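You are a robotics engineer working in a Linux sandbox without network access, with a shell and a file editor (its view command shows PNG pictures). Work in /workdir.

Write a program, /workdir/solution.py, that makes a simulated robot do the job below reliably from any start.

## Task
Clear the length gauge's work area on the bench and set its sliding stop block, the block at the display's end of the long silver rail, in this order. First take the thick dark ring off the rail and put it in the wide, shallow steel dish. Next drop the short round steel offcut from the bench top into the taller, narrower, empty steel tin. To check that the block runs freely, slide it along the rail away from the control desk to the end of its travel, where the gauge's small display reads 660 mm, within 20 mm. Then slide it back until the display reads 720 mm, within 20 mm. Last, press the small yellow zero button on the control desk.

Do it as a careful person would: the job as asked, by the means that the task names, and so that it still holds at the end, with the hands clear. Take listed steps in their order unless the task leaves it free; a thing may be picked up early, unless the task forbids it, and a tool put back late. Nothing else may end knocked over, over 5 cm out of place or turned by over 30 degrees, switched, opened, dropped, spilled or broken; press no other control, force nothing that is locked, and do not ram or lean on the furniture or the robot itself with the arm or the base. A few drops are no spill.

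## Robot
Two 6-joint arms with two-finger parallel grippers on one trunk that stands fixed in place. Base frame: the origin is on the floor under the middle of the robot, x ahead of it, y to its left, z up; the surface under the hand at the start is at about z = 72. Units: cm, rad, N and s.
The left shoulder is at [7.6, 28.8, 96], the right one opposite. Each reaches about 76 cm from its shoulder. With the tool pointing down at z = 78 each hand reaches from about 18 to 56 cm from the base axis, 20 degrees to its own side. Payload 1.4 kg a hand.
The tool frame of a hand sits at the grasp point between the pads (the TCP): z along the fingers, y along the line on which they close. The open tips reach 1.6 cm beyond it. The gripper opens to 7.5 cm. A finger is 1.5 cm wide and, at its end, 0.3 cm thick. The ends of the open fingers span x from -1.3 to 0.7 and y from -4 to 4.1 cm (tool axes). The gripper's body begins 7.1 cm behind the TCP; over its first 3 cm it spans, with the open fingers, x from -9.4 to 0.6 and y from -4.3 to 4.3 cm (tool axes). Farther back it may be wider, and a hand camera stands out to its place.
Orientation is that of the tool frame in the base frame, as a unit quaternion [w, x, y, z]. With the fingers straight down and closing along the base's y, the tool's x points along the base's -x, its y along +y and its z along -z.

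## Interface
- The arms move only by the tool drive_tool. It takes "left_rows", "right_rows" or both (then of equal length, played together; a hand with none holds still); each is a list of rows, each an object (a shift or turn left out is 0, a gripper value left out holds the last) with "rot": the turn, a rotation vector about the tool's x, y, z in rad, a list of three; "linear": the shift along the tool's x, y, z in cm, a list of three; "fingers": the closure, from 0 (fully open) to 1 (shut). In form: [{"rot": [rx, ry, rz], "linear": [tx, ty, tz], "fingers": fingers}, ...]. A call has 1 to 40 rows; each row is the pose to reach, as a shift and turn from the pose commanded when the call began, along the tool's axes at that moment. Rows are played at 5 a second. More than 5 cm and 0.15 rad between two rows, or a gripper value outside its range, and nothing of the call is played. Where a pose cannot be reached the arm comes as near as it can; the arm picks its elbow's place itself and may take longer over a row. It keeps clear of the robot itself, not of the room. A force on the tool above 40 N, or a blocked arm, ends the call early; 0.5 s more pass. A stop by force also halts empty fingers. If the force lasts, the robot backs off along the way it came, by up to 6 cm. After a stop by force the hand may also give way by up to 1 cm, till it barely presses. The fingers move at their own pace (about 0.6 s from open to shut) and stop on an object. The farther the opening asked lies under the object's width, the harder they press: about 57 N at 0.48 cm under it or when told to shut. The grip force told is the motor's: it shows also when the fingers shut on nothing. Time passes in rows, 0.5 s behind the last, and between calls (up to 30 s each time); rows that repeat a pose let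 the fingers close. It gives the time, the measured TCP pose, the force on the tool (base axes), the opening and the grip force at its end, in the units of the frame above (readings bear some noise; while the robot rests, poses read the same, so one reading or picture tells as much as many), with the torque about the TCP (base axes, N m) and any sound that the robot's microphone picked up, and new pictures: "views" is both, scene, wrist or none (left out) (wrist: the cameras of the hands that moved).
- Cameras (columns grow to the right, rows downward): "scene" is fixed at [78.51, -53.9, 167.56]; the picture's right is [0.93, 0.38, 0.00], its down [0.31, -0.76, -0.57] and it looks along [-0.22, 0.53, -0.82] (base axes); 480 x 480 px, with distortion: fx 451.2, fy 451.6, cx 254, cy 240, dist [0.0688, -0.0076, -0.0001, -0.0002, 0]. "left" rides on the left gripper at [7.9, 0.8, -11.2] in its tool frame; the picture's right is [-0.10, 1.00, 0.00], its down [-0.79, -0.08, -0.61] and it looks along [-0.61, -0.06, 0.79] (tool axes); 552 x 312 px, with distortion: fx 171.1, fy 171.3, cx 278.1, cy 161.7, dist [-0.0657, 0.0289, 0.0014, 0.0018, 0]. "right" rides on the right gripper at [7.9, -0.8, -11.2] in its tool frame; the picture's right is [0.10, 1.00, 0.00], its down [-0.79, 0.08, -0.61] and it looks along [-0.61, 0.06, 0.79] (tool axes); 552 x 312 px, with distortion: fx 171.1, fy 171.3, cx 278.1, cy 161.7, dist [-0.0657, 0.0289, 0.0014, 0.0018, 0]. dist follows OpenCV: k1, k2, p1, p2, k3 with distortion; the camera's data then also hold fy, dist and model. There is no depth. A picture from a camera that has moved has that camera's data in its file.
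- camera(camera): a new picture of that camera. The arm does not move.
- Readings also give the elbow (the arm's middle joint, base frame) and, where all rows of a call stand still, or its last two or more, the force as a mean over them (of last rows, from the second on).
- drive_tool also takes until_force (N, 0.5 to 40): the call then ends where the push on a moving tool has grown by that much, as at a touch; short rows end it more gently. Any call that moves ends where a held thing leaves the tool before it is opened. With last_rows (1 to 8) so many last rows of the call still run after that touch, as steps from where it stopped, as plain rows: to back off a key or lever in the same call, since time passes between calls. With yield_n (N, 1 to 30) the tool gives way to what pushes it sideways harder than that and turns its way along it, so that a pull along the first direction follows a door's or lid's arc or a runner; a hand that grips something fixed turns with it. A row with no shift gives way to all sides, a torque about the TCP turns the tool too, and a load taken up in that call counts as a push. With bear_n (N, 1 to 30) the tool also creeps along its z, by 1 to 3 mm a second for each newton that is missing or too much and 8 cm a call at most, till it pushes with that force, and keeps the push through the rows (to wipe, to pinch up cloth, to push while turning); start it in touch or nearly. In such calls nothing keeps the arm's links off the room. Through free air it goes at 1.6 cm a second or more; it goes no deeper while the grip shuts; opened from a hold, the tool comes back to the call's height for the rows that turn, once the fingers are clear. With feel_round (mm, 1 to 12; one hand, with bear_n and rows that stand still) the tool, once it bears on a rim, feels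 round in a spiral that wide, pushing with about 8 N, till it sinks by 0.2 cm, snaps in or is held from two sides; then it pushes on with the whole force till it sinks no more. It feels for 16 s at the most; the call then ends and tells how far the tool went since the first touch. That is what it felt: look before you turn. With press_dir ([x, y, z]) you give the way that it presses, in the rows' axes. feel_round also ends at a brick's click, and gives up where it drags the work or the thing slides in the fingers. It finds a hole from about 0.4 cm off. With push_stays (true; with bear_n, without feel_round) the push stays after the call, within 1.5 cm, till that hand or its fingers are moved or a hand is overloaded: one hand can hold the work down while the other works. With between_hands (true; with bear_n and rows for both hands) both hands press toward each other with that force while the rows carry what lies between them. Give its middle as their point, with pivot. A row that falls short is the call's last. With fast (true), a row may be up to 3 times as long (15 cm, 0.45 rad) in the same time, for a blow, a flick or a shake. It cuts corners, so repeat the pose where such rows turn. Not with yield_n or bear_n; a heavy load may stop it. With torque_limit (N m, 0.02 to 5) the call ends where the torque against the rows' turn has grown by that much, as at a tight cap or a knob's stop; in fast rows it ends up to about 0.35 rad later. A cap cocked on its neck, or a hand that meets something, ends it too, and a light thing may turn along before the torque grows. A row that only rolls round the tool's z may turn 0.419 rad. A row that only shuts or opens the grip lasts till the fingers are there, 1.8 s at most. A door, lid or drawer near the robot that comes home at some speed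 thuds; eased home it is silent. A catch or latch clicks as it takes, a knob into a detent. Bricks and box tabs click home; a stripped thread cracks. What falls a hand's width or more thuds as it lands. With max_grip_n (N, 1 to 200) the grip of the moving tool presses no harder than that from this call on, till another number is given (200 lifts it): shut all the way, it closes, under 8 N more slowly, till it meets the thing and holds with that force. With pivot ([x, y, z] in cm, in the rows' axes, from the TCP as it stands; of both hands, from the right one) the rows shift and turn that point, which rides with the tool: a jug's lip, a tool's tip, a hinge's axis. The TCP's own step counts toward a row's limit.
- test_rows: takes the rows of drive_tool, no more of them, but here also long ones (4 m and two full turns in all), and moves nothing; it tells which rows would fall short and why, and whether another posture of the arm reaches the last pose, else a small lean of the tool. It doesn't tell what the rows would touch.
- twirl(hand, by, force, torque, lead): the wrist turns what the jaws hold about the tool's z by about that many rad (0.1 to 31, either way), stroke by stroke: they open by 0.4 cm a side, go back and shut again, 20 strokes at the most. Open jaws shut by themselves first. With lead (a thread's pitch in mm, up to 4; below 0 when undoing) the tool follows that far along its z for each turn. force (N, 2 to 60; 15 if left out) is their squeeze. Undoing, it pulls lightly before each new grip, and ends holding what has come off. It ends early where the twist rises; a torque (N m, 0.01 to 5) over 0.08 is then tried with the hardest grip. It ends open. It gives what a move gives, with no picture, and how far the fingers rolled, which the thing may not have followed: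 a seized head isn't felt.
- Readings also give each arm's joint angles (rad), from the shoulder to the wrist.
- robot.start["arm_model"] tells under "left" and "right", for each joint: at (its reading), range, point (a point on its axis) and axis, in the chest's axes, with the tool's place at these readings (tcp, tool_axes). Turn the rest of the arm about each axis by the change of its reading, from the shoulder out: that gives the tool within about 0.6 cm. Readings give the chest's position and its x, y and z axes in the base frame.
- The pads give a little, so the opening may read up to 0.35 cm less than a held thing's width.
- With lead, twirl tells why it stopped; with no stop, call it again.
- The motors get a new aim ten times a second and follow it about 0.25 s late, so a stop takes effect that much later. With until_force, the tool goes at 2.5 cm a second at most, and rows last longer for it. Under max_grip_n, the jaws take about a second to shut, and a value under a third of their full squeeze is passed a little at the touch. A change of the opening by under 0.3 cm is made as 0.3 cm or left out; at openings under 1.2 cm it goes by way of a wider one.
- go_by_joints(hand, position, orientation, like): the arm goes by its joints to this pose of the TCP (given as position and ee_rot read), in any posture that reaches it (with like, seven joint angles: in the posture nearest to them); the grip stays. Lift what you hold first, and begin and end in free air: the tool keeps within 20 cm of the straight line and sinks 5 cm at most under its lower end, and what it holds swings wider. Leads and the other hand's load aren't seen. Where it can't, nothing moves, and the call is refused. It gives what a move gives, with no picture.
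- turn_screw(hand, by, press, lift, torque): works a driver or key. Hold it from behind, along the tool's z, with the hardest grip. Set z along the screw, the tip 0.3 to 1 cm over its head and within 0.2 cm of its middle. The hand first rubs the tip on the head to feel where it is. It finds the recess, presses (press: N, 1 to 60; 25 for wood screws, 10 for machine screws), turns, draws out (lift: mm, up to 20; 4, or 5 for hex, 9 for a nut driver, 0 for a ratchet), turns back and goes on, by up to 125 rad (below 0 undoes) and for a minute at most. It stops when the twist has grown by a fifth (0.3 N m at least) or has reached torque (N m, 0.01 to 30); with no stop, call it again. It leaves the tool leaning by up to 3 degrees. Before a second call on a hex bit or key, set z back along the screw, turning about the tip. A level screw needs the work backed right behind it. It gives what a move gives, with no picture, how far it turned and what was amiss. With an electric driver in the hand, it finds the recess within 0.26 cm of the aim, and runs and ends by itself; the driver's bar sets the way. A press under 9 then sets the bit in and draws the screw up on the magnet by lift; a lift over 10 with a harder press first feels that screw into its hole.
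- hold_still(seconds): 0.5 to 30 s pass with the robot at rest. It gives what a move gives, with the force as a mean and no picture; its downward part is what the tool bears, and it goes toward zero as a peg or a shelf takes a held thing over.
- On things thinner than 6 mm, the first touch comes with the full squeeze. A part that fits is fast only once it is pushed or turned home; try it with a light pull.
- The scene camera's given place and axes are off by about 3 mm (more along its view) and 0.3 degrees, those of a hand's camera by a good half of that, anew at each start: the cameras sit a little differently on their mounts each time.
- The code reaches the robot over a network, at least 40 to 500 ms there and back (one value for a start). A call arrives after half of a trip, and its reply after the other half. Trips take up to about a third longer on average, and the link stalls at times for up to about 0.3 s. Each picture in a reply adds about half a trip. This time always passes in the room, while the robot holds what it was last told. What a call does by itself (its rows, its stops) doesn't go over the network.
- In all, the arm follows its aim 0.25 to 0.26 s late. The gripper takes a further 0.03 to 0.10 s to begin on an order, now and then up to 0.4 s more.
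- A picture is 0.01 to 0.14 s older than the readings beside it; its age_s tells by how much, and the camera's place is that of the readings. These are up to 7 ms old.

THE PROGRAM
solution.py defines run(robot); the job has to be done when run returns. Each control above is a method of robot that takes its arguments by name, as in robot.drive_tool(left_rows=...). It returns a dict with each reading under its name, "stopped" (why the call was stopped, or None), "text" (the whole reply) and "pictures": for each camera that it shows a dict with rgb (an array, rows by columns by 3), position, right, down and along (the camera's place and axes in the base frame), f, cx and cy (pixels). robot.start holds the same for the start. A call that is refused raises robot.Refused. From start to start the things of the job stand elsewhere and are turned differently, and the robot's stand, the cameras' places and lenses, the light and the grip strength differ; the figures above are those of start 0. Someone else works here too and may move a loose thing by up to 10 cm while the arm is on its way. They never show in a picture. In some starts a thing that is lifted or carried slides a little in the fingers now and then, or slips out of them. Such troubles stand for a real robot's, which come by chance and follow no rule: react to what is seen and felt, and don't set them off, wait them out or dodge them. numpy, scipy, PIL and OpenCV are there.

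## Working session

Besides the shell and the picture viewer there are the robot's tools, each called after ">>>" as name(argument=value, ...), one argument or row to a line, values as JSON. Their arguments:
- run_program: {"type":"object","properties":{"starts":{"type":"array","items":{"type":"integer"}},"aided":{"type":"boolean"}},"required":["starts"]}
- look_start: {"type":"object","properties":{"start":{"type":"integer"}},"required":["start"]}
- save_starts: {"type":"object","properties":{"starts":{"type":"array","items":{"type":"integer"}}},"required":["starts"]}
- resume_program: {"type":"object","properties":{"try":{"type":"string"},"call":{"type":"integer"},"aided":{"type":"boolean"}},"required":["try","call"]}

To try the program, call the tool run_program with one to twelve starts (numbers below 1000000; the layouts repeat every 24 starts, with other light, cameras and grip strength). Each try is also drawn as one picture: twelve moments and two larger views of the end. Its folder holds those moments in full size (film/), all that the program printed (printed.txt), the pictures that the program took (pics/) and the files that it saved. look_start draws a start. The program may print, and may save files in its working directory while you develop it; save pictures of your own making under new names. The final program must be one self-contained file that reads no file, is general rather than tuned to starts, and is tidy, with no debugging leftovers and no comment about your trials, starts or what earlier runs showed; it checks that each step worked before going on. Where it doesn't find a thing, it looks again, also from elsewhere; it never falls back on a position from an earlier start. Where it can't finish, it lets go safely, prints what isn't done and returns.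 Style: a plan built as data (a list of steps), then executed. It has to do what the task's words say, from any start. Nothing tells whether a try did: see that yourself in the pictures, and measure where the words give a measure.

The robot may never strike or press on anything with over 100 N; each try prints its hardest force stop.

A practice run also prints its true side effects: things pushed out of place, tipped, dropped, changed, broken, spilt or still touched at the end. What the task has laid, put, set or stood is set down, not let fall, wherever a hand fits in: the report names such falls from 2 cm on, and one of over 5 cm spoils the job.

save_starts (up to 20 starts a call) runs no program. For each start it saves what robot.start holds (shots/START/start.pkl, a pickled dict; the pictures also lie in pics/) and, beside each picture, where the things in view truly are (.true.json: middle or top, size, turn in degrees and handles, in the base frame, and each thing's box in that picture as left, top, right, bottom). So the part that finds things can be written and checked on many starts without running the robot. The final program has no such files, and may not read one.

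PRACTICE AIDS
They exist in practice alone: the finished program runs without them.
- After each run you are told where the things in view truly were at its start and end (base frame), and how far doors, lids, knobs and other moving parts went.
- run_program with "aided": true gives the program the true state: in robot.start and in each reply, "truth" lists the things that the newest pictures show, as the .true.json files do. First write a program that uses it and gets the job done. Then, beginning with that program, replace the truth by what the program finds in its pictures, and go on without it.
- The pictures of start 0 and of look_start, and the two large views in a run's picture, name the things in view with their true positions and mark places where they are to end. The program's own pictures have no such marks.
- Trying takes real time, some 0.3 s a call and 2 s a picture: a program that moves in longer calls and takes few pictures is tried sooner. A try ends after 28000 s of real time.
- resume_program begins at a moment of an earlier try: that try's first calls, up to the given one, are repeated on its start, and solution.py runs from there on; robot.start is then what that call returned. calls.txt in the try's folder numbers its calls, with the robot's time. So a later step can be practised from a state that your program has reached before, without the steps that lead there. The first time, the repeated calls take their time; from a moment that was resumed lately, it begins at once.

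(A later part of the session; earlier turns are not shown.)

```bash
cd /workdir; cat src/p5_cell.py; cat src/dev.py; cat build.sh src/build.sh 2>/dev/null
```

```text
# ---------------------------------------------------------------- knowing where things are

SCENE_SPREAD = np.array([0.005] * 3 + [0.35] * 3)
HAND_SPREAD = np.array([0.045] * 3 + [0.6, 0.6, 0.8])
Choice = namedtuple("Choice", "cost poses opening")


class Cell:
    """The robot, and what it knows of the gauge and of the things on the bench."""

    def __init__(self, robot):
        self.robot = robot
        self.arms = [Arm(robot, hand) for hand in SIDES]
        self.gauge = None  # from the gauge's frame to the base frame
        self.places = {}  # where the foot of each thing was last seen
        self.stowed = set()

    def pose_of(self, arm):
        return np.linalg.inv(self.gauge) @ arm.pose @ arm.error

    def base_of(self, arm):
        return apply(np.linalg.inv(self.gauge), [arm_base(arm.side)])[0]

    def solids(self, *without):
        """Boxes and posts of the gauge and of the things, without the named things."""
        boxes, posts = list(BOXES), list(POSTS)
        for name, (x, y, z) in self.places.items():
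            if name not in without:
                posts.append((x, y, KINDS[name].radius, z + KINDS[name].height))
                if name == "block":
                    boxes.append(tuple(np.add(BLOCK_BOX, (0, 0, y, y, 0))))
        return boxes, posts

    def visible_edges(self, view):
        sets = [(GAUGE_EDGES, None)] + [(outline(name, place, view.eye), name) for name, place in self.places.items()]
        return np.vstack([edges[view.shows(edges[:, :3], self.solids(name))] for edges, name in sets])

    def picture(self, camera):
        return self.robot.camera(camera=camera)["pictures"][camera]

    def scene_view(self):
        parts = [part for arm in self.arms for part in arm.parts(whole=True)]
        view = View(self.picture("scene"), np.linalg.inv(self.gauge), parts)
        view.align(self.visible_edges(view), view.eye, SCENE_SPREAD, 2.5)
        return view

    def hand_view(self, arm, close=False):
        """A picture from the hand, from which its true pose is learnt; close trusts what was learnt last."""
        if not close:
            arm.error = np.eye(4)
        view = View(self.picture(arm.hand), self.pose_of(arm) @ np.linalg.inv(arm.pose), arm.parts(whole=False))
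        self.correct(arm, view, close)
        return view

    def correct(self, arm, view, close):
        pose = self.pose_of(arm)
        correction, view.quality = view.align(self.visible_edges(view), pose[:3, 3],
                                              HAND_SPREAD * (0.35 if close else 1.0), 3.0 if close else 5.0)
        arm.error = np.linalg.inv(arm.pose) @ self.gauge @ correction @ pose

    def possible_places(self, view, name, vessel):
        """The places in a picture where the thing could stand: on the bench, on the rail or in the vessel."""
        if name == "block":
            return vectors(0.0, np.arange(TRAVEL_END - 1, 1, 0.1), RAIL)
        kind, found = KINDS[name], []
        boxes, posts = self.solids(name, "ring", "offcut")
        for level in (BENCH, RAIL) if name == "ring" else (BENCH,):
            places = view.places_on(level, kind.height)
            places = places[inside(places, BENCH_AREA if level == BENCH else RAIL_BOX)]
            found.append(places[distance(places + 0.1 * UP, [box for box in boxes if box[-1] > level], posts)
                                > 0.8 * kind.radius])
        if vessel in self.places:
            places = view.places_on(VESSELS[vessel].floor, kind.height)
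            room = VESSELS[vessel].inner_radius - kind.radius + 0.5
            found.append(places[length((places - self.places[vessel])[:, :2]) < room])
        places = np.vstack(found)
        return places[np.min([length((places - self.base_of(arm))[:, :2]) for arm in self.arms], 0) < 75]

    def find(self, view, name, vessel=None, within=None):
        """Look for a thing in a picture, within so many cm of its last place; note its place if it is seen."""
        places = self.possible_places(view, name, vessel)
        if within:
            places = places[length((places - self.places[name])[:, :2]) < within]
        place, fit = view.search(name, places, self.solids(name, vessel))
        if fit >= KINDS[name].sure:
            self.places[name] = place
        return fit >= KINDS[name].sure

    def refresh(self):
        """Bring the places of all things that the scene camera sees up to date; gives their names."""
        view = self.scene_view()
        held = [arm.held.name for arm in self.arms if arm.held]
        return [name for name in KINDS if name not in [*self.stowed, *held] and self.find(view, name)]

    def sight(self, arm, name, close=False):
        """Look at a thing from the hand, to learn where it is from there. Tells whether it is seen."""
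        view = self.hand_view(arm, close)
        if name == "button":
            return view.quality > 0.55
        before = self.places[name]
        if not self.find(view, name, within=13.0):
            return False
        if length(self.places[name] - before) > 0.4:
            self.correct(arm, view, close=True)
            self.find(view, name, within=1.5)
        return True

    def lookouts(self):
        """Take each hand in turn to places high over the bench; yields the arm at each."""
        for arm in self.arms:
            for azimuth, reach in ((0.0, 30.0), (-0.7, 32.0), (-0.5, 48.0), (0.0, 48.0), (0.6, 36.0)):
                axes = tool_axes(azimuth * arm.side, np.radians(80.0), 0.0)
                out = vectors(np.cos(azimuth * arm.side), np.sin(azimuth * arm.side), 0.0)
                self.clear_for(arm)
                self.rise(arm)
                arm.go(joints_for(arm.side, frame(axes, arm_base(arm.side) + reach * out - 3.0 * UP))[0], pace=3.0)
                yield arm

    def find_gauge(self):
        """Find the gauge in the scene camera's picture, else from the hands."""
        for arm in itertools.chain([None], self.lookouts()):
            parts = arm.parts(whole=False) if arm else [part for a in self.arms for part in a.parts(whole=True)]
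            view = View(self.picture(arm.hand if arm else "scene"), np.eye(4), parts)
            gauge = find_gauge(view)
            if gauge is not None:
                view.pose = np.linalg.inv(gauge) @ view.pose
                spread = HAND_SPREAD if arm else SCENE_SPREAD
                if view.align(self.visible_edges(view), view.eye, spread, 3.0)[1] > 0.45:
                    self.gauge = gauge
                    return
        raise Failed("the gauge was not found")

    def locate(self, name):
        """Find a thing anew: in the scene picture, then with the arms out of its way, then from the hands."""
        if name in self.refresh():
            return
        if self.clear_for(next((arm for arm in self.arms if arm.held), None)) and name in self.refresh():
            return
        self.places.pop(name, None)
        if not any(self.find(self.hand_view(arm), name) for arm in self.lookouts()):
            raise Failed(f"the {name} was not found")

    # ------------------------------------------------------------ choosing poses and ways

    def as_read(self, arm, poses):
        return self.gauge @ poses @ np.linalg.inv(arm.error)

    def clearance(self, arm, poses, opening, held=None, touch=(), into=None):
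        """The room round the fingers, and round the rest of the hand, at each pose.

        The fingers may touch the bench and the boxes or things in touch, and may enter the vessel into.
        """
        parts = hand_parts(arm.side, opening)
        load = [ball(held.middle, KINDS[held.name].radius)] if held else []
        fingers, rest = apply(poses, np.vstack(parts[:2] + load)), apply(poses, np.vstack(parts[2:]))
        boxes, posts = self.solids(into, *touch)
        hoops = [(*self.places[into][:2], VESSELS[into].inner_radius, KINDS[into].radius,
                  BENCH + KINDS[into].height)] if into else []
        near = distance(fingers, [box for box in boxes if box not in touch] + WALL_BOXES, posts, hoops)
        boxes, posts = self.solids(into)
        far = np.minimum(distance(rest, boxes + WALL_BOXES, posts, hoops), rest[..., 2] - BENCH)
        far = np.minimum(far, distance(apply(self.gauge, rest), [ROBOT_BEAM], []))
        return near.min(-1), far.min(-1)

    def stances(self, arm, targets, pitches, yaws=(0,), rolls=(0,)):
        """All pairs of a target and tool axes with these angles (degrees), and a small cost for the awkward ones."""
        index, pitch, yaw, roll = (a.ravel() for a in np.meshgrid(range(len(targets)), pitches, yaws, rolls))
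        targets = np.asarray(targets, float)[index]
        to = targets - self.base_of(arm)
        axes = tool_axes(np.arctan2(to[:, 1], to[:, 0]) + np.radians(yaw), np.radians(pitch), np.radians(roll))
        return targets, axes, 0.0004 * yaw ** 2 + 0.002 * np.abs(roll)

    def choose(self, arm, poses, cost, opening, steady, **allowed):
        """The cheapest row of poses (n, k, 4, 4) that the arm reaches with room to spare, or None.

        With steady, a turn from the hand's present orientation costs too.
        """
        reached, span = arm.reaches(self.as_read(arm, poses))
        cost = cost + 2.0 * np.maximum(span.max(1) - 50.0, 0) ** 2
        if steady:
            cost = cost + 1.5 * angle_between(poses[:, 0], self.pose_of(arm))
        keep = np.flatnonzero(reached.all(1) & np.isfinite(cost))
        keep = keep[np.argsort(cost[keep])[:900]]
        if not len(keep):
            return None
        near, far = (room.min(1) for room in self.clearance(arm, poses[keep], opening, **allowed))
        cost = cost[keep] + 4.0 * np.maximum(1.3 - near, 0) ** 2 + 1.2 * np.maximum(2.8 - far, 0) ** 2
        cost[(near < -0.1) | (far < 0.2)] = np.inf
        return Choice(cost.min(), poses[keep[cost.argmin()]], opening) if np.isfinite(cost.min()) else None

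    def move(self, arm, pose, **how):
        arm.go(joints_for(arm.side, self.as_read(arm, pose))[0], **how)

    def travel(self, arm, goal):
        """Take the hand to these joint angles over whatever is in the way, and no higher than it needs to."""
        def raised(q, level):
            pose = chain(arm.side, q)[0]
            lift, back = max(level - pose[2, 3], 0.0), (arm_base(arm.side) - pose[:3, 3]) * [1, 1, 0]
            lifted = [shifted(pose, lift * (UP + share * back / length(back))) for share in (0.0, 0.25, 0.6)]
            return joints_for(arm.side, next((p for p in lifted if joints_for(arm.side, p)[1] < 50.8), lifted[-1]))[0]

        def room(start, end):
            poses = np.array([chain(arm.side, q)[0] for q in np.linspace(start, end, 25)])
            poses = np.linalg.inv(self.gauge) @ poses @ arm.error
            return min(poses[:, 2, 3].min() - 5.0 - BENCH,
                       *(r.min() for r in self.clearance(arm, poses, arm.opening, held=arm.held)))

        ways = [(raised(arm.joints, level), raised(goal, level)) for level in np.arange(78.0, 102.0, 2.0)]
        start, end = max(ways, key=lambda way: min(room(*way), 3.5))
        for q, pace in ((start, 1.5), (end, 2.5), (goal, 1.5)):
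            if np.abs(q - arm.joints).max() > 0.015:
                arm.go(q, pace)

    def rise(self, arm):
        """Take the hand up to a height at which nothing is in its way."""
        pose = arm.pose
        if pose[2, 3] < 91.0:
            back = (arm_base(arm.side) - pose[:3, 3]) * [1, 1, 0]
            pose = shifted(pose, (93.0 - pose[2, 3]) * UP + back * max(0.0, 1 - 66.0 / length(back)))
            arm.go(joints_for(arm.side, pose)[0], pace=2.0)

    def clear_for(self, arm):
        """Put all arms but this one to rest; tells whether one had to move."""
        away = [other for other in self.arms if other is not arm and np.abs(other.joints - other.rest).max() > 0.1]
        for other in away:
            if self.gauge is None:
                other.jump(other.rest)
            else:
                self.travel(other, other.rest)
            other.error = np.eye(4)
        return bool(away)

    def approach(self, arm, name, plan, high, low):
        """Bring the hand to low cm over the first pose that plan(steady) chooses for the named thing.

        It looks from high cm over it, plans anew and looks again from low. Gives the choice, fitted
        to the last look, or None if the thing is not seen there or is out of reach.
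        """
        self.clear_for(arm)
        looked = False
        for _ in range(6):
            choice = plan(looked)
            if choice is None:
                return None
            if not arm.held and abs(arm.opening - choice.opening) > 0.3:
                arm.grip(choice.opening)
            hover, here = shifted(choice.poses[0], high * UP), self.pose_of(arm)
            if not looked or length((hover - here)[:3, 3]) > 3.5 or angle_between(hover, here) > 0.3:
                self.travel(arm, joints_for(arm.side, self.as_read(arm, hover))[0])
                self.refresh()
                looked = self.sight(arm, name)
                if not looked:
                    return None
                continue
            before = self.places.get(name, np.zeros(3))
            self.move(arm, hover)
            self.move(arm, shifted(choice.poses[0], low * UP), settle=2)
            seen = self.sight(arm, name, close=True)
            moved = self.places.get(name, np.zeros(3)) - before
            if seen and length(moved) < 1.0:
                poses = shifted(choice.poses, moved)
                self.move(arm, shifted(poses[0], low * UP), settle=2)
                return choice._replace(poses=poses)
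            self.move(arm, hover)
            looked = False
        return None




# ======== development hooks (not part of the final program)
import os, pickle, time, traceback
np.set_printoptions(precision=2, suppress=True, linewidth=190)
_NAMES = {'ring': 'thread ring gauge', 'offcut': 'steel offcut', 'tin': 'scrap tin', 'dish': 'steel parts dish'}
_out = []
_T = {}
def _p(*a): _out.append(' '.join(str(x) for x in a))
class _Log:
    def __init__(s, robot): s.r = robot; s.start = robot.start; s.Refused = robot.Refused; s.n = 0; s.t = 0
    def __getattr__(s, n):
        def f(**k):
            o = getattr(s.r, n)(**k); s.n += 1; s.t = o.get('time_s', s.t)
            for t in o.get('truth', []): _T[t['name']] = t
            if o.get('stopped') or o.get('heard'): _p('  !', s.n, o.get('stopped'), o.get('heard'))
            if 'short' in o['text']: _p('  !!', s.n, [l for l in o['text'].split('\n') if 'short' in l])
            return o
        return f
_cell = []
_views = []
def _wrap(obj, name, after):
    old = obj[name] if isinstance(obj, dict) else getattr(obj, name)
    def new(*a, **k):
        r = old(*a, **k); after(r, *a, **k); return r
    if isinstance(obj, dict): obj[name] = new
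    else: setattr(obj, name, new)
_wrap(Cell, '__init__', lambda r, c, robot: _cell.append(c))
def _search(r, view, name, places, solids): view.found = getattr(view, 'found', []) + [(name, r[0], r[1])]
_wrap(View, 'search', _search)
def _hv(view, c, arm, close=False):
    view.tag = f'{c.robot.n}_{arm.hand}'; _views.append(view); e = c.pose_of(arm); r = np.linalg.inv(c.gauge) @ arm.pose
    _p(' look', view.tag, 'close' if close else '', 'q%.2f' % view.quality, 'rot', np.degrees(Rotation.from_matrix(arm.error[:3, :3]).as_rotvec()).round(1), 't', (e - r)[:3, 3], 'at', e[:3, 3].round(1))
    view.edges = c.visible_edges(view); view.state = (dict(c.places), arm.hand, arm.joints, arm.opening, arm.error, arm.held and tuple(arm.held), c.gauge, close)
_wrap(Cell, 'hand_view', _hv)
def _sv(view, c):
    view.tag = f'{c.robot.n}_scene'; _views.append(view); view.edges = c.visible_edges(view); view.state = (dict(c.places), c.gauge)
_wrap(Cell, 'scene_view', _sv)
_wrap(Cell, 'picture', lambda r, c, cam: _pics.append((c.robot.n, cam, r, [(a.joints, a.opening) for a in c.arms])))
_pics = []
def _find(r, c, view, name, vessel=None, within=None):
    n, p, f = view.found[-1]
    if 'scene' in view.tag and _out[-1].startswith(' scene ' + view.tag): _out[-1] += f' | {name} {f:.2f} {None if p is None else p[:2].round(1)}'
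    else: _p(' scene ' + view.tag if 'scene' in view.tag else '   find', name, '%.2f' % f, None if p is None else p.round(2))
_wrap(Cell, 'find', _find)
def _go(r, arm, goal, pace=1.2, settle=0, learn=True, force=None):
    g = chain(arm.side, goal)[0]; e = (arm.pose - g)[:3, 3]
    if length(e) > (0.35 if settle else 0.8) or not learn: _p('   go', arm.robot.n, arm.hand, g[:3, 3].round(1), 'err', e, 'dq', np.degrees(arm.joints - goal).round(1), 'settle' * bool(settle), 'touch' * (not learn))
_wrap(Arm, 'go', _go)
_wrap(Arm, 'grip', lambda r, arm, o: _p('   grip', arm.robot.n, arm.hand, '%.1f' % o, arm.opening))
def _ap(ch, c, arm, name, plan, high, low):
    if ch is None: _p(' APPROACH', name, 'None'); return
    P = c.as_read(arm, ch.poses); q, sp = joints_for(arm.side, P); n, f = c.clearance(arm, ch.poses[:1], ch.opening, touch=[name, RAIL_BOX, DESK_BOX], into=name if name in VESSELS else None)
    _p(' APPROACH', name, arm.hand, 't%.0f' % c.robot.t, 'cost %.1f' % ch.cost, 'pitch %.0f' % np.degrees(np.arcsin(-ch.poses[0, 2, 2])), 'yaw/roll', np.degrees(q[0, 4:] - [np.pi / 2, 0]).round(), 'span %.1f' % sp.max(), 'room', n, f, 'open %.1f' % ch.opening)
_wrap(Cell, 'approach', _ap)
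for _n in ('pick', 'put', 'set_aside', 'lies_in'):
    _wrap(globals(), _n, lambda r, *a, _n=_n: _p(_n.upper(), r, {k: (_T[v]['centre'], _T[v].get('tilt')) for k, v in _NAMES.items() if v in _T and k in ('ring', 'offcut')} or ''))
_run = run
def run(robot):
    global print
    real = print
    def print(*a): _p('##', *a); real(*a)
    t0 = time.process_time(); r = _Log(robot)
    try: _run(r)
    except Exception: print(traceback.format_exc())
    finally:
        print('calls', r.n, 'sim %.0f' % r.t, 'cpu %.0f' % (time.process_time() - t0), 'pics', len(_pics))
        open('log.txt', 'w').write('\n'.join(_out) + '\n')
        pickle.dump({'pics': _pics, 'views': [(v.tag, v.pose, v.state, getattr(v, 'found', [])) for v in _views]}, open('log.pkl', 'wb'))
        for v in _views:
            im = v.rgb[:, :, ::-1].copy(); im[v.free == 0, 0] = 130
            for u, w in v.pixels(v.edges[::2, :3]).round().astype(int):
                if 0 <= w < im.shape[0] and 0 <= u < im.shape[1]: im[w, u] = (0, 0, 255)
            for n, p, f in getattr(v, 'found', []):
                if p is not None:
                    for u, w in v.pixels(outline(n, p, v.eye, 36)[:, :3]).round().astype(int):
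                        if 0 <= w < im.shape[0] and 0 <= u < im.shape[1]: im[w, u] = (0, 255, 0) if f >= KINDS[n].sure else (255, 0, 255)
            cv2.putText(im, v.tag + ' ' + ' '.join('%s%.2f' % (n[0], f) for n, p, f in getattr(v, 'found', [])), (2, im.shape[0] - 6), 0, .45, (0, 255, 255), 1)
            cv2.imwrite('v%03d_%s.jpg' % (int(v.tag.split('_')[0]), v.tag.split('_')[1]), im, [1, 92])
        print = real
#!/bin/bash
cd /workdir/src; cat p1_model.py p2_kin.py p3_vision.py p4_arm.py p5_cell.py p6_steps.py > ../final.py
if [ "$1" = final ]; then cp ../final.py ../solution.py; else cat ../final.py dev.py > ../solution.py; fi
```

```bash
cd /workdir; cat src/p6_steps.py
```

```text
# ---------------------------------------------------------------- taking and stowing things


def cheapest(choices):
    return min((choice for choice in choices if choice), key=lambda choice: choice.cost, default=None)


def plan_grasp(cell, arm, name, steady):
    """A grasp across the upright thing, as steep as the reach allows, with the fingertips just over its support."""
    kind, place = KINDS[name], cell.places[name]
    pitches = np.r_[24:50:2, 50:91:5]
    targets, axes, cost = cell.stances(arm, [place], pitches, range(-30, 31, 6), (0, -8, 8, -16, 16, -30, 30, -60, 60, -90, 90))
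    slope, pitch = np.abs(axes[:, 2, 1]), np.degrees(np.arcsin(-axes[:, 2, 2]))
    cost = np.where(slope < 0.27, cost + 25 * slope ** 2 + 0.02 * np.abs(pitch - 72), np.inf)
    choices = []
    for slack in (1.2, 0.7):
        opening = min(2 * (kind.radius + slack), FULL_OPENING)
        fingers = np.vstack(hand_parts(arm.side, opening)[:2])
        origins = targets - axes @ [0.0, 0.0, 0.8]
        origins[:, 2] = place[2] + 0.17 * kind.height - (axes[:, 2] @ fingers.T).min(1)
        poses = frame(axes, origins)
        support = [RAIL_BOX] if place[2] == RAIL else []
        choices.append(cell.choose(arm, np.stack([poses, shifted(poses, 7.0 * UP)], 1), cost + 1.2 - slack, opening,
                                   steady, touch=[name] + support))
    return cheapest(choices)


def held_at(cell, name, pose):
    """How the thing will sit in a hand that closes on it at this pose."""
    middle = apply(np.linalg.inv(pose), [cell.places[name] + KINDS[name].height / 2 * UP])[0]
    return Held(name, middle * [1, 0, 1], pose[2, :3])


def plan_set_down(cell, arm, held, spots, steady, into=None, spot_cost=lambda spots: 0.0):
    """A pose in which the held thing stands nearly level on one of the spots."""
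    kind = KINDS[held.name]
    yaws, rolls = (range(-24, 25, 6), (0, -12, 12)) if into else ((0,), (0,))
    targets, axes, cost = cell.stances(arm, spots, range(30, 91, 4), yaws, rolls)
    tilt = np.arccos(np.clip(axes[:, 2] @ held.up, -1, 1))
    heights = kind.height / 2 * np.cos(tilt) + kind.radius * np.sin(tilt)
    poses = frame(axes, targets + heights[:, None] * UP - axes @ held.middle)
    cost = np.where(tilt < 0.5, cost + 8 * tilt ** 2 + spot_cost(targets), np.inf)
    return cell.choose(arm, np.stack([poses, shifted(poses, 8.0 * UP)], 1), cost, 2 * kind.radius + 1.4, steady,
                       held=held, into=into, touch=[held.name])


def plan_stow(cell, arm, held, vessel, steady):
    """A pose to let go: on the floor of the dish, or with the fingertips inside the mouth of the tin."""
    middle = cell.places[vessel] * [1, 1, 0]
    if vessel == "dish":
        back = (cell.base_of(arm) - middle) * [1, 1, 0]
        spots = [middle + by * back / length(back) + VESSELS[vessel].floor * UP for by in (0.0, 1.0, 2.0)]
        return plan_set_down(cell, arm, held, spots, steady, vessel, lambda at: 0.3 * length((at - middle)[:, :2]))
    mouth = middle + (BENCH + KINDS[vessel].height) * UP
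    targets, axes, cost = cell.stances(arm, [mouth], range(42, 91, 4), (0, -12, 12), (0, -30, 30))
    choices = []
    for depth, across in itertools.product((2.4, 1.6), (-0.3, -1.2)):
        origins = targets - axes @ [across, 0.0, -0.3]
        origins[:, 2] = mouth[2] - depth - axes[:, 2] @ held.middle
        poses = frame(axes, origins)
        choices.append(cell.choose(arm, np.stack([poses, shifted(poses, 8.0 * UP)], 1), cost + 2.4 - depth,
                                   2 * KINDS[held.name].radius + 1.0, steady, held=held, into=vessel, touch=[held.name]))
    return cheapest(choices)


def plan_relay(cell, arm, target):
    """A pose that sets the held thing on a free spot of the bench, handy for the arm nearest to the target."""
    helper = min((cell.base_of(other) for other in cell.arms), key=lambda base: length(base - target))
    spots = vectors(*np.meshgrid(np.arange(-46, -7, 3.0), np.arange(-60, 40, 3.0)), BENCH).reshape(-1, 3)
    solids = cell.solids(arm.held.name)

    def spot_cost(at):
        crowding = np.maximum(10.0 - distance(at, *solids), 0)
        return 0.15 * crowding ** 2 + 0.1 * np.maximum(np.abs(length((at - helper)[:, :2]) - 38.0) - 8.0, 0)

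    return plan_set_down(cell, arm, arm.held, spots[distance(spots, *solids) > 5.5], False, spot_cost=spot_cost)


def pick(cell, name, vessel):
    """Take the thing with the arm that best suits both the grasp and the vessel."""
    def total(arm):
        grasp = plan_grasp(cell, arm, name, False)
        if grasp is None:
            return np.inf
        stowing = plan_stow(cell, arm, held_at(cell, name, grasp.poses[0]), vessel, False)
        return grasp.cost + min(stowing.cost if stowing else np.inf, 8.0)

    cost, _, arm = min((total(arm), arm.side, arm) for arm in cell.arms)
    if not np.isfinite(cost):
        raise Failed(f"the {name} is out of reach")
    choice = cell.approach(arm, name, lambda steady: plan_grasp(cell, arm, name, steady), 7.0, KINDS[name].height + 0.4)
    if choice is None:
        return
    pose = choice.poses[0]
    cell.move(arm, pose, pace=0.8, settle=1, learn=False)
    arm.grip(0.0)
    if abs(arm.opening - 2 * KINDS[name].radius) < 0.45:
        arm.held = held_at(cell, name, cell.pose_of(arm))
        del cell.places[name]
    else:
        arm.grip(choice.opening)
    cell.move(arm, choice.poses[1])


def let_go(cell, arm, choice, onto_support):
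    """Lower the held thing, let its support take its weight if it has one, open and rise."""
    pose, held = choice.poses[0], arm.held
    cell.move(arm, shifted(pose, 0.8 * UP), pace=0.8)
    cell.move(arm, pose, pace=0.6, learn=False, force=np.zeros(3) if onto_support else None)
    arm.held = None
    cell.places[held.name] = apply(pose, [held.middle])[0] * [1, 1, 0] + BENCH * UP
    arm.grip(choice.opening)
    cell.move(arm, choice.poses[1])


def set_aside(cell, arm, target):
    choice = plan_relay(cell, arm, target)
    if choice is None:
        raise Failed(f"there is no free spot for the {arm.held.name}")
    cell.travel(arm, joints_for(arm.side, cell.as_read(arm, choice.poses[1]))[0])
    cell.hand_view(arm)
    let_go(cell, arm, choice, True)


def put(cell, arm, vessel):
    """Put the held thing into the vessel, or on the bench if this grasp cannot; tells whether it went in."""
    held = arm.held
    direct = plan_stow(cell, arm, held, vessel, False)
    if direct is None or direct.cost > 8.0:
        set_aside(cell, arm, cell.places[vessel])
        return False
    low = 4.2 if vessel == "dish" else 4.5
    choice = cell.approach(arm, vessel, lambda steady: plan_stow(cell, arm, held, vessel, steady), 8.0, low)
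    if choice is None:
        cell.locate(vessel)
        return False
    let_go(cell, arm, choice, vessel == "dish")
    return True


def lies_in(cell, name, vessel):
    """After letting go: whether the thing is seen in the vessel or, if that hides it, nowhere outside."""
    arm = min(cell.arms, key=lambda arm: length(cell.pose_of(arm)[:3, 3] - cell.places[vessel]))
    del cell.places[name]
    view = cell.hand_view(arm)
    if not cell.find(view, name, vessel):
        cell.clear_for(None)
        if not cell.find(cell.scene_view(), name, vessel):
            return vessel == "tin"
    return length((cell.places[name] - cell.places[vessel])[:2]) < VESSELS[vessel].inner_radius


def stow(cell, name, vessel):
    """Move a loose thing into a vessel, taking it up again whenever it is missed, lost or set aside."""
    cell.locate(vessel)
    for _ in range(14):
        try:
            arm = next((arm for arm in cell.arms if arm.held), None)
            if arm is None:
                cell.locate(name)
                pick(cell, name, vessel)
            elif put(cell, arm, vessel) and lies_in(cell, name, vessel):
                cell.stowed.add(name)
                cell.places.pop(name, None)
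                return
        except Interrupted as reason:
            print(f"Trying the {name} again: {reason}")
    raise Failed(f"the {name} did not get into the {vessel}")


# ---------------------------------------------------------------- the block and the button


def plan_push(cell, arm, goal, steady):
    """Poses in which the edge of the shut fingers, lying flat, pushes the block's knob to y = goal."""
    start = cell.places["block"][1]
    way = np.sign(goal - start)
    middle = np.array([0.0, (start + goal) / 2, KNOB_MIDDLE])
    _, axes, cost = cell.stances(arm, [middle], range(20, 51, 2), range(-18, 19, 6), (-90, -75, 75, 90))
    straight = axes[:, 1, 0] * way > 0
    edge = np.where(straight[:, None], [FINGER_EDGE, 0.0, 0.3], [-1.9, 0.0, 0.3])
    along = np.einsum("nij,nj->ni", axes, np.where(straight[:, None], [0.0, 0.0, 1.0], [0.7, 0.0, 0.7]))
    normal = np.cross(UP, along)
    normal *= (way * np.sign(normal[:, 1]) / length(normal))[:, None]
    contact = -np.einsum("nij,nj->ni", axes, edge) - KNOB_RADIUS * normal + KNOB_MIDDLE * UP
    stops = [(start - 1.3 * way, 0.0), (start - 1.3 * way, 6.0), (goal, 0.0), (goal, 6.0)]
    poses = np.stack([frame(axes, contact + [0.0, y, z]) for y, z in stops], 1)
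    cost = np.where(normal[:, 1] * way > 0.75, cost + 5 * normal[:, 0] ** 2, np.inf)
    return cell.choose(arm, poses, cost, 0.0, steady, touch=["block"])


def slide(cell, reading):
    """Push the block until the display shows this reading; at the end of its travel, push it onto its stop."""
    goal = TRAVEL_END + (reading - END_READING) / 10
    aim = goal - 0.8 if reading == END_READING else goal
    for _ in range(5):
        try:
            cell.locate("block")
            plans = [(plan_push(cell, arm, aim, False), arm) for arm in cell.arms]
            plans = [(choice.cost + 0.5 * (np.abs(arm.joints - arm.rest).max() < 0.1), arm.side, arm)
                     for choice, arm in plans if choice]
            if not plans:
                raise Failed("the block is out of reach")
            arm = min(plans)[2]
            choice = cell.approach(arm, "block", lambda steady: plan_push(cell, arm, aim, steady), 6.0, 2.2)
            if choice is None:
                continue
            start, end = choice.poses[0], choice.poses[2]
            stroke = (end - start)[:3, 3]
            cell.move(arm, start, pace=0.8, settle=1)
            for share in np.linspace(0, 1, int(length(stroke) / 3) + 2)[1:]:
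                cell.move(arm, shifted(start, share * stroke), pace=0.6, learn=share < 1)
            clear = shifted(end, -2.0 * stroke / length(stroke))
            cell.move(arm, clear, pace=0.8)
            cell.move(arm, shifted(clear, 6.0 * UP))
            if cell.sight(arm, "block", close=True) and abs(cell.places["block"][1] - goal) < 0.8:
                return
        except Interrupted as reason:
            print(f"Trying the block again: {reason}")
    raise Failed(f"the block did not get to {reading:.0f} mm")


def plan_press(cell, arm, steady):
    """A steep pose with the tips of the shut fingers on the middle of the zero button."""
    top = np.array([*ZERO_BUTTON[:2], ZERO_BUTTON[3]])
    targets, axes, cost = cell.stances(arm, [top], range(36, 77, 2), (0, -8, 8), (-90, -60, -30, 0, 30, 60, 90))
    poses = frame(axes, targets - axes @ [0.0, 0.0, TIP] + 0.6 * np.abs(axes[:, 2, :1]) * UP)
    cost = cost + 3.0 * (1 + axes[:, 2, 2]) + 1.5 * np.abs(axes[:, 2, 0])
    return cell.choose(arm, np.stack([poses, shifted(poses, 6.0 * UP)], 1), cost, 0.0, steady, touch=[DESK_BOX])


def press_zero(cell):
    """Press the zero button with a growing force until it clicks."""
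    plans = [(choice.cost, arm.side, arm) for arm in cell.arms for choice in [plan_press(cell, arm, False)] if choice]
    if not plans:
        raise Failed("the button is out of reach")
    arm = min(plans)[2]
    for _ in range(4):
        try:
            choice = cell.approach(arm, "button", lambda steady: plan_press(cell, arm, steady), 6.0, 1.5)
            if choice is None:
                continue
            arm.heard = ""
            for force in (0.0, 1.5, 3.0, 4.5, 6.0, 7.5):
                clicked = "click" in arm.heard
                cell.move(arm, shifted(choice.poses[0], -0.4 * UP), pace=0.6, learn=False, force=-force * UP)
                if clicked:
                    break
            cell.move(arm, choice.poses[1])
            if "click" in arm.heard:
                return
        except Interrupted as reason:
            print(f"Trying the button again: {reason}")
    raise Failed("the button did not click")


# ---------------------------------------------------------------- the job


def begin(cell):
    for arm in cell.arms:
        arm.jump(arm.rest)
    cell.find_gauge()


def finish(cell):
    """Set down what a hand may still hold, and take both hands clear."""
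    for arm in cell.arms:
        if arm.held:
            set_aside(cell, arm, cell.pose_of(arm)[:3, 3])
    cell.clear_for(None)


PLAN = [
    ("find the gauge", begin, ()),
    ("put the ring in the dish", stow, ("ring", "dish")),
    ("drop the offcut into the tin", stow, ("offcut", "tin")),
    ("slide the block to the end of its travel, 660 mm", slide, (660.0,)),
    ("slide the block back to 720 mm", slide, (720.0,)),
    ("press the zero button", press_zero, ()),
]


def run(robot):
    cell = Cell(robot)
    for number, (title, action, arguments) in enumerate(PLAN):
        try:
            action(cell, *arguments)
        except (Failed, Interrupted, robot.Refused) as reason:
            print(f"Stopped: {reason}. Not done: " + "; ".join(step[0] for step in PLAN[number:]))
            break
        print("Done: " + title)
    try:
        finish(cell)
    except (Failed, Interrupted, robot.Refused) as reason:
        print(f"The hands could not be taken clear: {reason}")
```

```bash
cd /workdir/runs/006_start0; ls; cat printed.txt | head -20; head -c 9000 calls.txt; ls pics | head -80
```

```text
calls.txt
film
film.png
pics
printed.txt
solution.py
Done: find the gauge
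Done: put the ring in the dish
1 1.9 s go_by_joints
2 3.0 s go_by_joints
3 3.1 s camera
4 4.0 s camera
5 7.2 s camera
6 16.6 s drive_tool
7 18.8 s drive_tool
8 20.0 s drive_tool
9 20.1 s camera
10 23.1 s camera
11 25.4 s drive_tool
12 27.2 s drive_tool
13 28.6 s drive_tool
14 28.6 s camera
15 30.7 s drive_tool
16 32.7 s drive_tool
17 34.0 s drive_tool
18 35.7 s drive_tool
19 38.5 s drive_tool
20 40.5 s drive_tool
21 45.9 s drive_tool
22 48.5 s drive_tool
23 49.8 s drive_tool
24 49.9 s camera
25 52.1 s camera
26 54.5 s drive_tool
27 56.7 s drive_tool
28 57.9 s drive_tool
29 59.0 s drive_tool
30 59.1 s camera
31 61.1 s drive_tool
32 63.7 s drive_tool
33 65.9 s drive_tool
34 68.3 s drive_tool
35 71.3 s drive_tool
36 71.4 s camera
37 77.8 s drive_tool
38 83.2 s drive_tool
39 85.4 s drive_tool
40 85.5 s camera
41 86.4 s camera
42 88.2 s camera
43 93.8 s drive_tool
44 99.5 s drive_tool
45 102.8 s drive_tool
46 104.0 s drive_tool
47 104.1 s camera
48 106.4 s camera
49 109.0 s drive_tool
50 111.2 s drive_tool
51 112.6 s drive_tool
52 113.8 s drive_tool
53 113.9 s camera
54 115.9 s drive_tool
55 117.5 s drive_tool
56 118.7 s drive_tool
57 120.3 s drive_tool
58 122.8 s drive_tool
59 126.2 s drive_tool
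60 126.3 s camera
61 128.0 s camera
62 130.4 s drive_tool
63 132.0 s drive_tool
64 132.1 s camera
65 134.6 s drive_tool
66 135.0 s camera
67 136.7 s camera
68 139.0 s drive_tool
69 141.0 s drive_tool
70 142.2 s drive_tool
71 143.3 s drive_tool
72 143.4 s camera
73 146.0 s drive_tool
74 146.3 s camera
75 147.7 s camera
76 149.6 s drive_tool
77 151.2 s drive_tool
78 151.3 s camera
79 154.0 s drive_tool
80 154.1 s camera
81 156.3 s camera
82 158.0 s camera
83 160.3 s drive_tool
84 162.1 s drive_tool
85 162.2 s camera
86 165.2 s drive_tool
87 165.5 s camera
88 166.8 s camera
89 169.0 s drive_tool
90 170.8 s drive_tool
91 170.9 s camera
92 173.6 s drive_tool
93 174.0 s camera
94 175.7 s camera
95 178.0 s drive_tool
96 179.8 s drive_tool
97 179.9 s camera
98 182.5 s drive_tool
99 182.6 s camera
100 184.2 s camera
101 185.4 s camera
102 187.6 s drive_tool
103 189.4 s drive_tool
104 189.4 s camera
105 192.0 s drive_tool
106 192.4 s camera
107 194.2 s camera
108 196.4 s drive_tool
109 198.2 s drive_tool
110 198.3 s camera
111 200.7 s drive_tool
112 201.0 s camera
113 202.7 s camera
114 205.0 s drive_tool
115 206.8 s drive_tool
116 206.9 s camera
117 209.5 s drive_tool
118 209.6 s camera
119 213.0 s drive_tool
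120 213.0 s camera
121 214.8 s camera
122 216.9 s drive_tool
123 218.5 s drive_tool
124 218.5 s camera
125 221.3 s drive_tool
126 221.6 s camera
127 223.3 s camera
128 225.4 s drive_tool
129 227.0 s drive_tool
130 227.1 s camera
131 229.7 s drive_tool
132 230.0 s camera
133 231.7 s camera
134 234.1 s drive_tool
135 235.9 s drive_tool
136 236.0 s camera
137 238.6 s drive_tool
138 238.6 s camera
139 240.8 s camera
140 242.7 s camera
141 245.0 s drive_tool
142 246.8 s drive_tool
143 246.9 s camera
144 249.3 s drive_tool
145 250.8 s drive_tool
146 250.8 s camera
147 252.7 s camera
148 255.1 s drive_tool
149 256.9 s drive_tool
150 258.1 s drive_tool
151 259.2 s drive_tool
152 259.3 s camera
153 261.8 s drive_tool
154 262.1 s camera
155 263.5 s camera
156 265.8 s drive_tool
157 267.8 s drive_tool
158 267.9 s camera
159 270.8 s drive_tool
160 270.9 s camera
161 273.1 s camera
162 274.6 s camera
163 277.1 s drive_tool
164 279.1 s drive_tool
165 279.2 s camera
166 282.1 s drive_tool
167 282.5 s camera
168 284.3 s camera
169 286.3 s drive_tool
170 287.9 s drive_tool
171 288.0 s camera
172 290.7 s drive_tool
173 291.1 s camera
174 292.9 s camera
175 295.1 s drive_tool
176 296.9 s drive_tool
177 297.0 s camera
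178 299.9 s drive_tool
179 300.0 s camera
180 301.9 s camera
181 303.6 s camera
182 305.7 s drive_tool
183 307.7 s drive_tool
184 307.8 s camera
185 310.6 s drive_tool
186 311.0 s camera
187 312.8 s camera
188 315.2 s drive_tool
189 316.8 s drive_tool
190 316.8 s camera
191 319.6 s drive_tool
192 319.9 s camera
193 321.7 s camera
194 324.0 s drive_tool
195 325.8 s drive_tool
196 325.9 s camera
197 328.7 s drive_tool
198 328.8 s camera
199 331.1 s camera
200 332.6 s camera
201 335.0 s drive_tool
202 336.8 s drive_tool
203 336.8 s camera
204 339.6 s drive_tool
205 339.9 s camera
206 341.7 s camera
207 344.1 s drive_tool
208 345.8 s drive_tool
209 345.9 s camera
210 348.5 s drive_tool
211 348.8 s camera
212 350.6 s camera
213 352.8 s drive_tool
214 354.6 s drive_tool
215 354.7 s camera
216 357.1 s drive_tool
217 357.1 s camera
218 360.4 s drive_tool
219 360.5 s camera
220 362.1 s camera
221 364.4 s drive_tool
222 366.0 s drive_tool
223 366.1 s camera
224 368.6 s drive_tool
225 369.0 s camera
226 370.6 s camera
227 372.8 s drive_tool
228 374.6 s drive_tool
229 374.7 s camera
230 377.6 s drive_tool
231 377.9 s camera
232 379.3 s camera
233 381.3 s drive_tool
234 383.1 s drive_tool
235 383.1 s camera
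236 385.7 s drive_tool
237 385.8 s camera
238 387.5 s camera
239 388.9 s camera
240 390.9 s drive_tool
241 392.7 s drive_tool
242 392.8 s camera
243 395.3 s drive_tool
244 395.6 s camera
245 396.9 s camera
246 398.9 s drive_tool
247 400.5 s drive_tool
248 400.6 s camera
249 403.0 s drive_tool
250 403.3 s camera
251 404.5 s camera
252 406.4 s drive_tool
253 408.2 s drive_tool
254 408.3 s camera
255 410.8 s drive_tool
256 410.9 s camera
257 412.5 s camera
258 413.8 s camera
259 415.7 s drive_tool
260 417.3 s drive_tool
261 417.4 s camera
262 419.9 s drive_tool
263 420.1 s camera
000_left.json
000_left.png
000_right.json
000_right.png
000_scene.json
000_scene.png
003_scene.json
003_scene.png
004_scene.json
004_scene.png
005_scene.json
005_scene.png
010_scene.json
010_scene.png
011_right.json
011_right.png
016_right.json
016_right.png
029_scene.json
029_scene.png
030_right.json
030_right.png
036_right.json
036_right.png
044_right.json
044_right.png
050_scene.json
050_scene.png
051_scene.json
051_scene.png
052_scene.json
052_scene.png
059_scene.json
059_scene.png
060_left.json
060_left.png
066_left.json
066_left.png
075_scene.json
075_scene.png
076_left.json
076_left.png
079_left.json
079_left.png
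082_scene.json
082_scene.png
083_left.json
083_left.png
089_left.json
089_left.png
091_scene.json
091_scene.png
092_left.json
092_left.png
095_left.json
095_left.png
097_scene.json
097_scene.png
098_scene.json
098_scene.png
099_left.json
099_left.png
102_left.json
102_left.png
105_scene.json
105_scene.png
106_left.json
106_left.png
109_left.json
109_left.png
111_scene.json
111_scene.png
112_left.json
112_left.png
115_left.json
115_left.png
117_scene.json
117_scene.png
118_scene.json
118_scene.png
```

```bash
cd /workdir/runs/006_start0/pics; python3 -c "
import cv2,numpy as np
ims=[cv2.imread(f'{n}.png') for n in ('076_left','079_left','083_left','089_left')]
cv2.imwrite('/workdir/tmp/a.png',np.vstack([np.hstack(ims[:2]),np.hstack(ims[2:])]))
"
```

```text
(no output)
```

View /workdir/tmp/a.png

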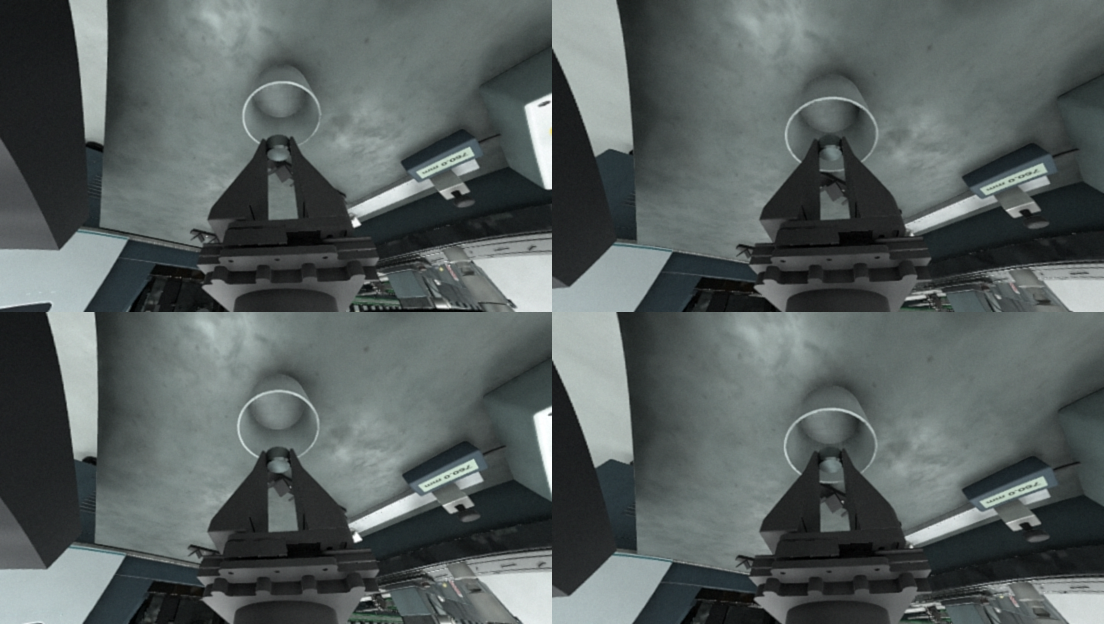

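View /workdir/runs/006_start0/film.png

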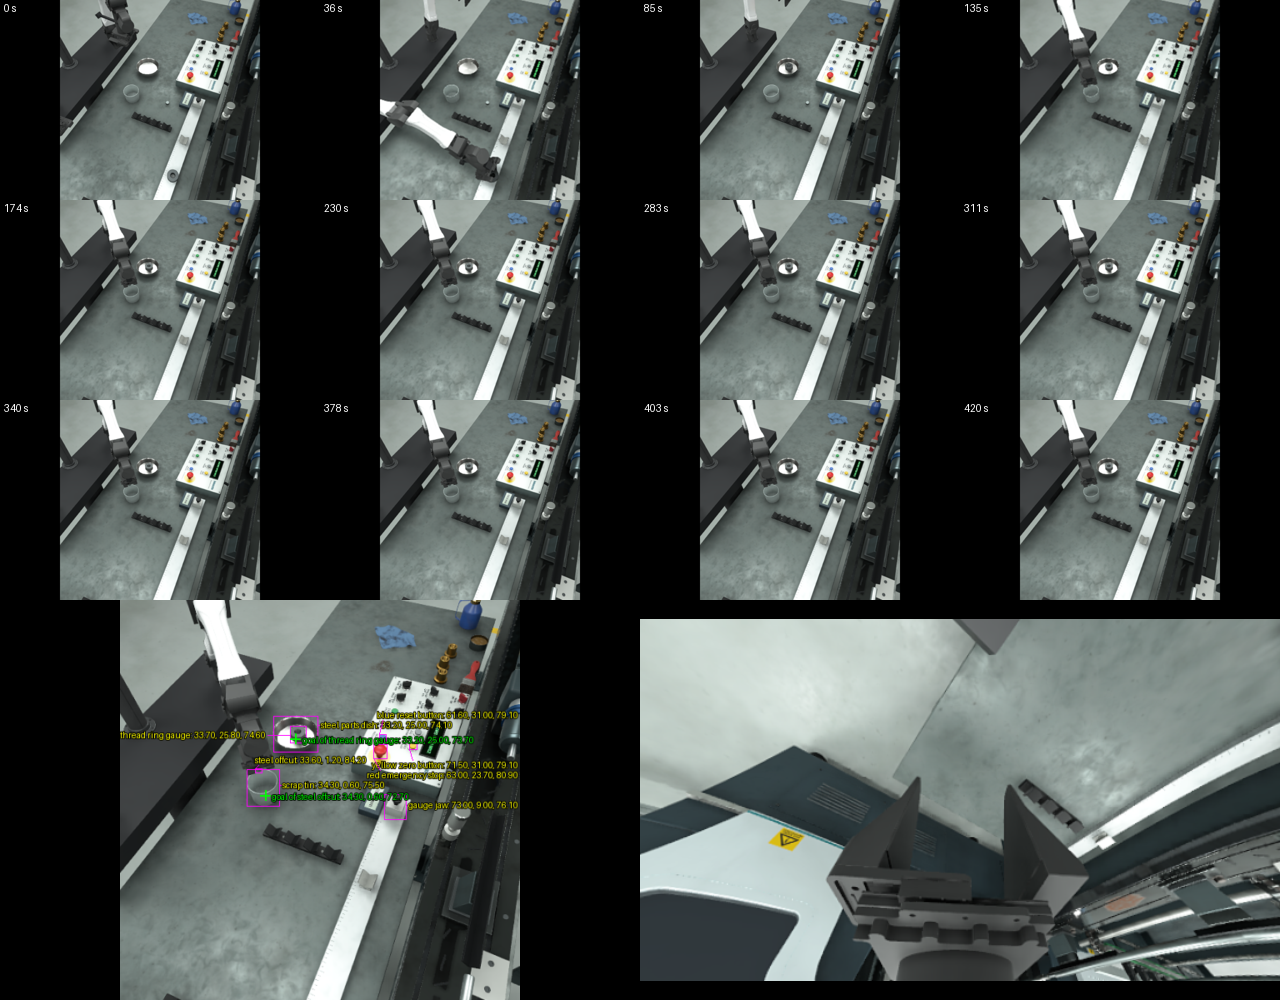

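```bash
cd /workdir; cat runs/006_start0/pics/079_left.json; echo; cat tmp/common.py; cat tmp/t5.py; cat tmp/t1.py
```

```text
{"position": [26.32, 8.02, 92.19], "right": [0.7627, 0.6467, 0.0009], "down": [0.425, -0.5022, 0.7531], "along": [0.4875, -0.574, -0.6579], "f": 171.1, "cx": 278.1, "cy": 161.7, "fy": 171.3, "dist": [-0.0657, 0.0289, 0.0014, 0.0018, 0], "model": "radial", "age_s": 0.052}
import pickle,json,numpy as np,cv2
def load(s): return pickle.load(open(f'/workdir/shots/{s}/start.pkl','rb'))
def truth(s):
    T={}
    for c in ('left','right','scene'):
        for t in json.load(open(f'/workdir/shots/{s}/pics/000_{c}.true.json'))['things']: T[t['name']]=t
    return T
def bench(s):
    """R,t: bench frame (origin under jaw, +y toward desk, +x away from robot) -> base"""
    T=truth(s); j=T['gauge jaw']; a=np.array(j['axis'],float); a/=np.linalg.norm(a)
    y=-a; x=np.array([y[1],-y[0],0]); R=np.stack([x,y,[0,0,1]],1)
    return R,np.array([j['centre'][0],j['centre'][1],0])
def project(p,P):
    P=np.asarray(P,float)-p['position']
    z=P@p['along']; x=P@p['right']/z; y=P@p['down']/z
    k1,k2,p1,p2,k3=p['dist']; r2=x*x+y*y; k=1+k1*r2+k2*r2*r2+k3*r2**3
    return np.stack([p['f']*(x*k+2*p1*x*y+p2*(r2+2*x*x))+p['cx'],p['fy']*(y*k+p1*(r2+2*y*y)+2*p2*x*y)+p['cy']],-1)
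def ortho(s,z,x0,x1,y0,y1,res,cam='scene'):
    p=load(s)['pictures'][cam]; R,t=bench(s)
    xs=np.arange(x1,x0,-res); ys=np.arange(y1,y0,-res)
    X,Y=np.meshgrid(xs,ys,indexing='ij')
    P=np.stack([X,Y,np.full_like(X,z)],-1)@R.T+t
    uv=project(p,P).astype(np.float32)
    return cv2.remap(p['rgb'][:,:,::-1].copy(),uv[...,0],uv[...,1],cv2.INTER_CUBIC)
import sys,time,common
exec(open('/workdir/final.py').read())
np.set_printoptions(precision=2,suppress=True,linewidth=190)
NAMES={'ring':'thread ring gauge','offcut':'steel offcut','tin':'scrap tin','dish':'steel parts dish'}
class Rb: pass
def mk(s):
    r=Rb();r.start=common.load(s);c=Cell(r);R,t=common.bench(s);c.gauge=frame(R,t);T=common.truth(s)
    for a in c.arms: a.joints=a.rest
    for n,m in NAMES.items():
        c.places[n]=apply(np.linalg.inv(c.gauge),[T[m]['centre']])[0];c.places[n][2]=RAIL if n=='ring' else BENCH
    c.places['block']=np.array([0,0,RAIL]);return c
def d(c,a,ch,**k):
    if ch is None: return '-'
    q,sp=joints_for(a.side,c.as_read(a,ch.poses));n,f=c.clearance(a,ch.poses,ch.opening,**k)
    return '%s c%.1f p%.0f y%.0f r%.0f d%.1f n%.1f f%.1f'%(a.hand[0].upper(),ch.cost,np.degrees(np.arcsin(-ch.poses[0,2,2])),np.degrees(q[0,4])-90,np.degrees(q[0,5]),sp.max(),n.min(),f.min())
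if __name__=='__main__':
  for s in range(int(sys.argv[1]),int(sys.argv[2])):
    c=mk(s);t0=time.time();out=[]
    for n,v in (('ring','dish'),('offcut','tin')):
        best=[]
        for a in c.arms:
            g=plan_grasp(c,a,n,False)
            if g:
                h=held_at(c,n,g.poses[0]);p=plan_stow(c,a,h,v,False)
                best.append((g.cost+min(p.cost if p else 99,8),d(c,a,g,touch=[n]+[RAIL_BOX]*(n=='ring'))+' > '+d(c,a,p,touch=[n],into=v,held=h)))
        out.append(min(best)[1] if best else 'NONE');del c.places[n]
    print(s,' | '.join(out),'%.1fs'%(time.time()-t0),flush=True)
    if s in (0,1,2,6,15,23,12):
        out=[]
        for y,g in ((0,-10.8),(-10,-4)):
            c.places['block'][1]=y;out+=[d(c,a,plan_push(c,a,g,False),touch=['block']) for a in c.arms]
        out+=[d(c,a,plan_press(c,a,False),touch=[DESK_BOX]) for a in c.arms]
        print('     ',' | '.join(out))
import sys,time
sys.path.insert(0,'/workdir/tmp')
import common
for f in ('p1_model','p2_kin','p3_vision'): exec(open(f'/workdir/src/{f}.py').read())
np.set_printoptions(precision=2,suppress=True,linewidth=190)
NAMES={'ring':'thread ring gauge','offcut':'steel offcut','tin':'scrap tin','dish':'steel parts dish'}
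def parts(o,own=None):
    out=[]
    for h,s in SIDES.items():
        if own and own!=h: continue
        T,J=chain(s,np.delete(o[h+'_joint angles'],2))
        hp=[apply(T,p) for p in hand_parts(s,o[h+'_grip_width'])]
        out+=hp[:4] if own else hp+[np.vstack([ball(a,4.5),ball(b,4.5)]) for a,b in ((J[0],J[1]),(J[1],J[2]),(J[2],hp[3].mean(0)))]
    return out
if __name__=='__main__':
  for s in range(int(sys.argv[1]),int(sys.argv[2])):
    o=common.load(s);T=common.truth(s);R,t=common.bench(s);t0=time.time()
    V=View(o['pictures']['scene'],np.eye(4),parts(o))
    G,q=find_gauge(V);Gi=np.linalg.inv(G);V.pose=Gi@V.pose
    e=np.linalg.inv(frame(R,t))@G
    X,q2=V.align(GAUGE_EDGES,(BOXES,POSTS),V.eye.copy(),np.array([.005]*3+[.35]*3),1.5)
    line=f'{s} G {q:.2f} {q2:.2f}'
    posts=list(POSTS)
    for n in ('dish','tin','ring','offcut'):
        def allowed(P):
            ok=inside(P,BENCH_AREA)
            return ok&np.where(P[:,2]>73,inside(P,RAIL_BOX),distance(P+.2*UP,BOXES,posts)>.8*KINDS[n].foot)
        p,f=V.search(n,[BENCH,RAIL] if n=='ring' else [BENCH],allowed,(BOXES,posts))
        if n in('dish','tin'): posts.append((p[0],p[1],KINDS[n].radius,BENCH+KINDS[n].height))
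        tr=((np.array(T[NAMES[n]]['centre'])-t)@R)[:2] if NAMES[n] in T else np.array([99,99])
        err=length(p[:2]-tr)
        line+=f' | {f:.2f}/{V.runner_up:.2f} {err:.1f}'+('!!!' if err>.6 else '')
    print(line,np.array(V.second),p[:2] if err>.6 else '','%.1fs'%(time.time()-t0),flush=True)
```

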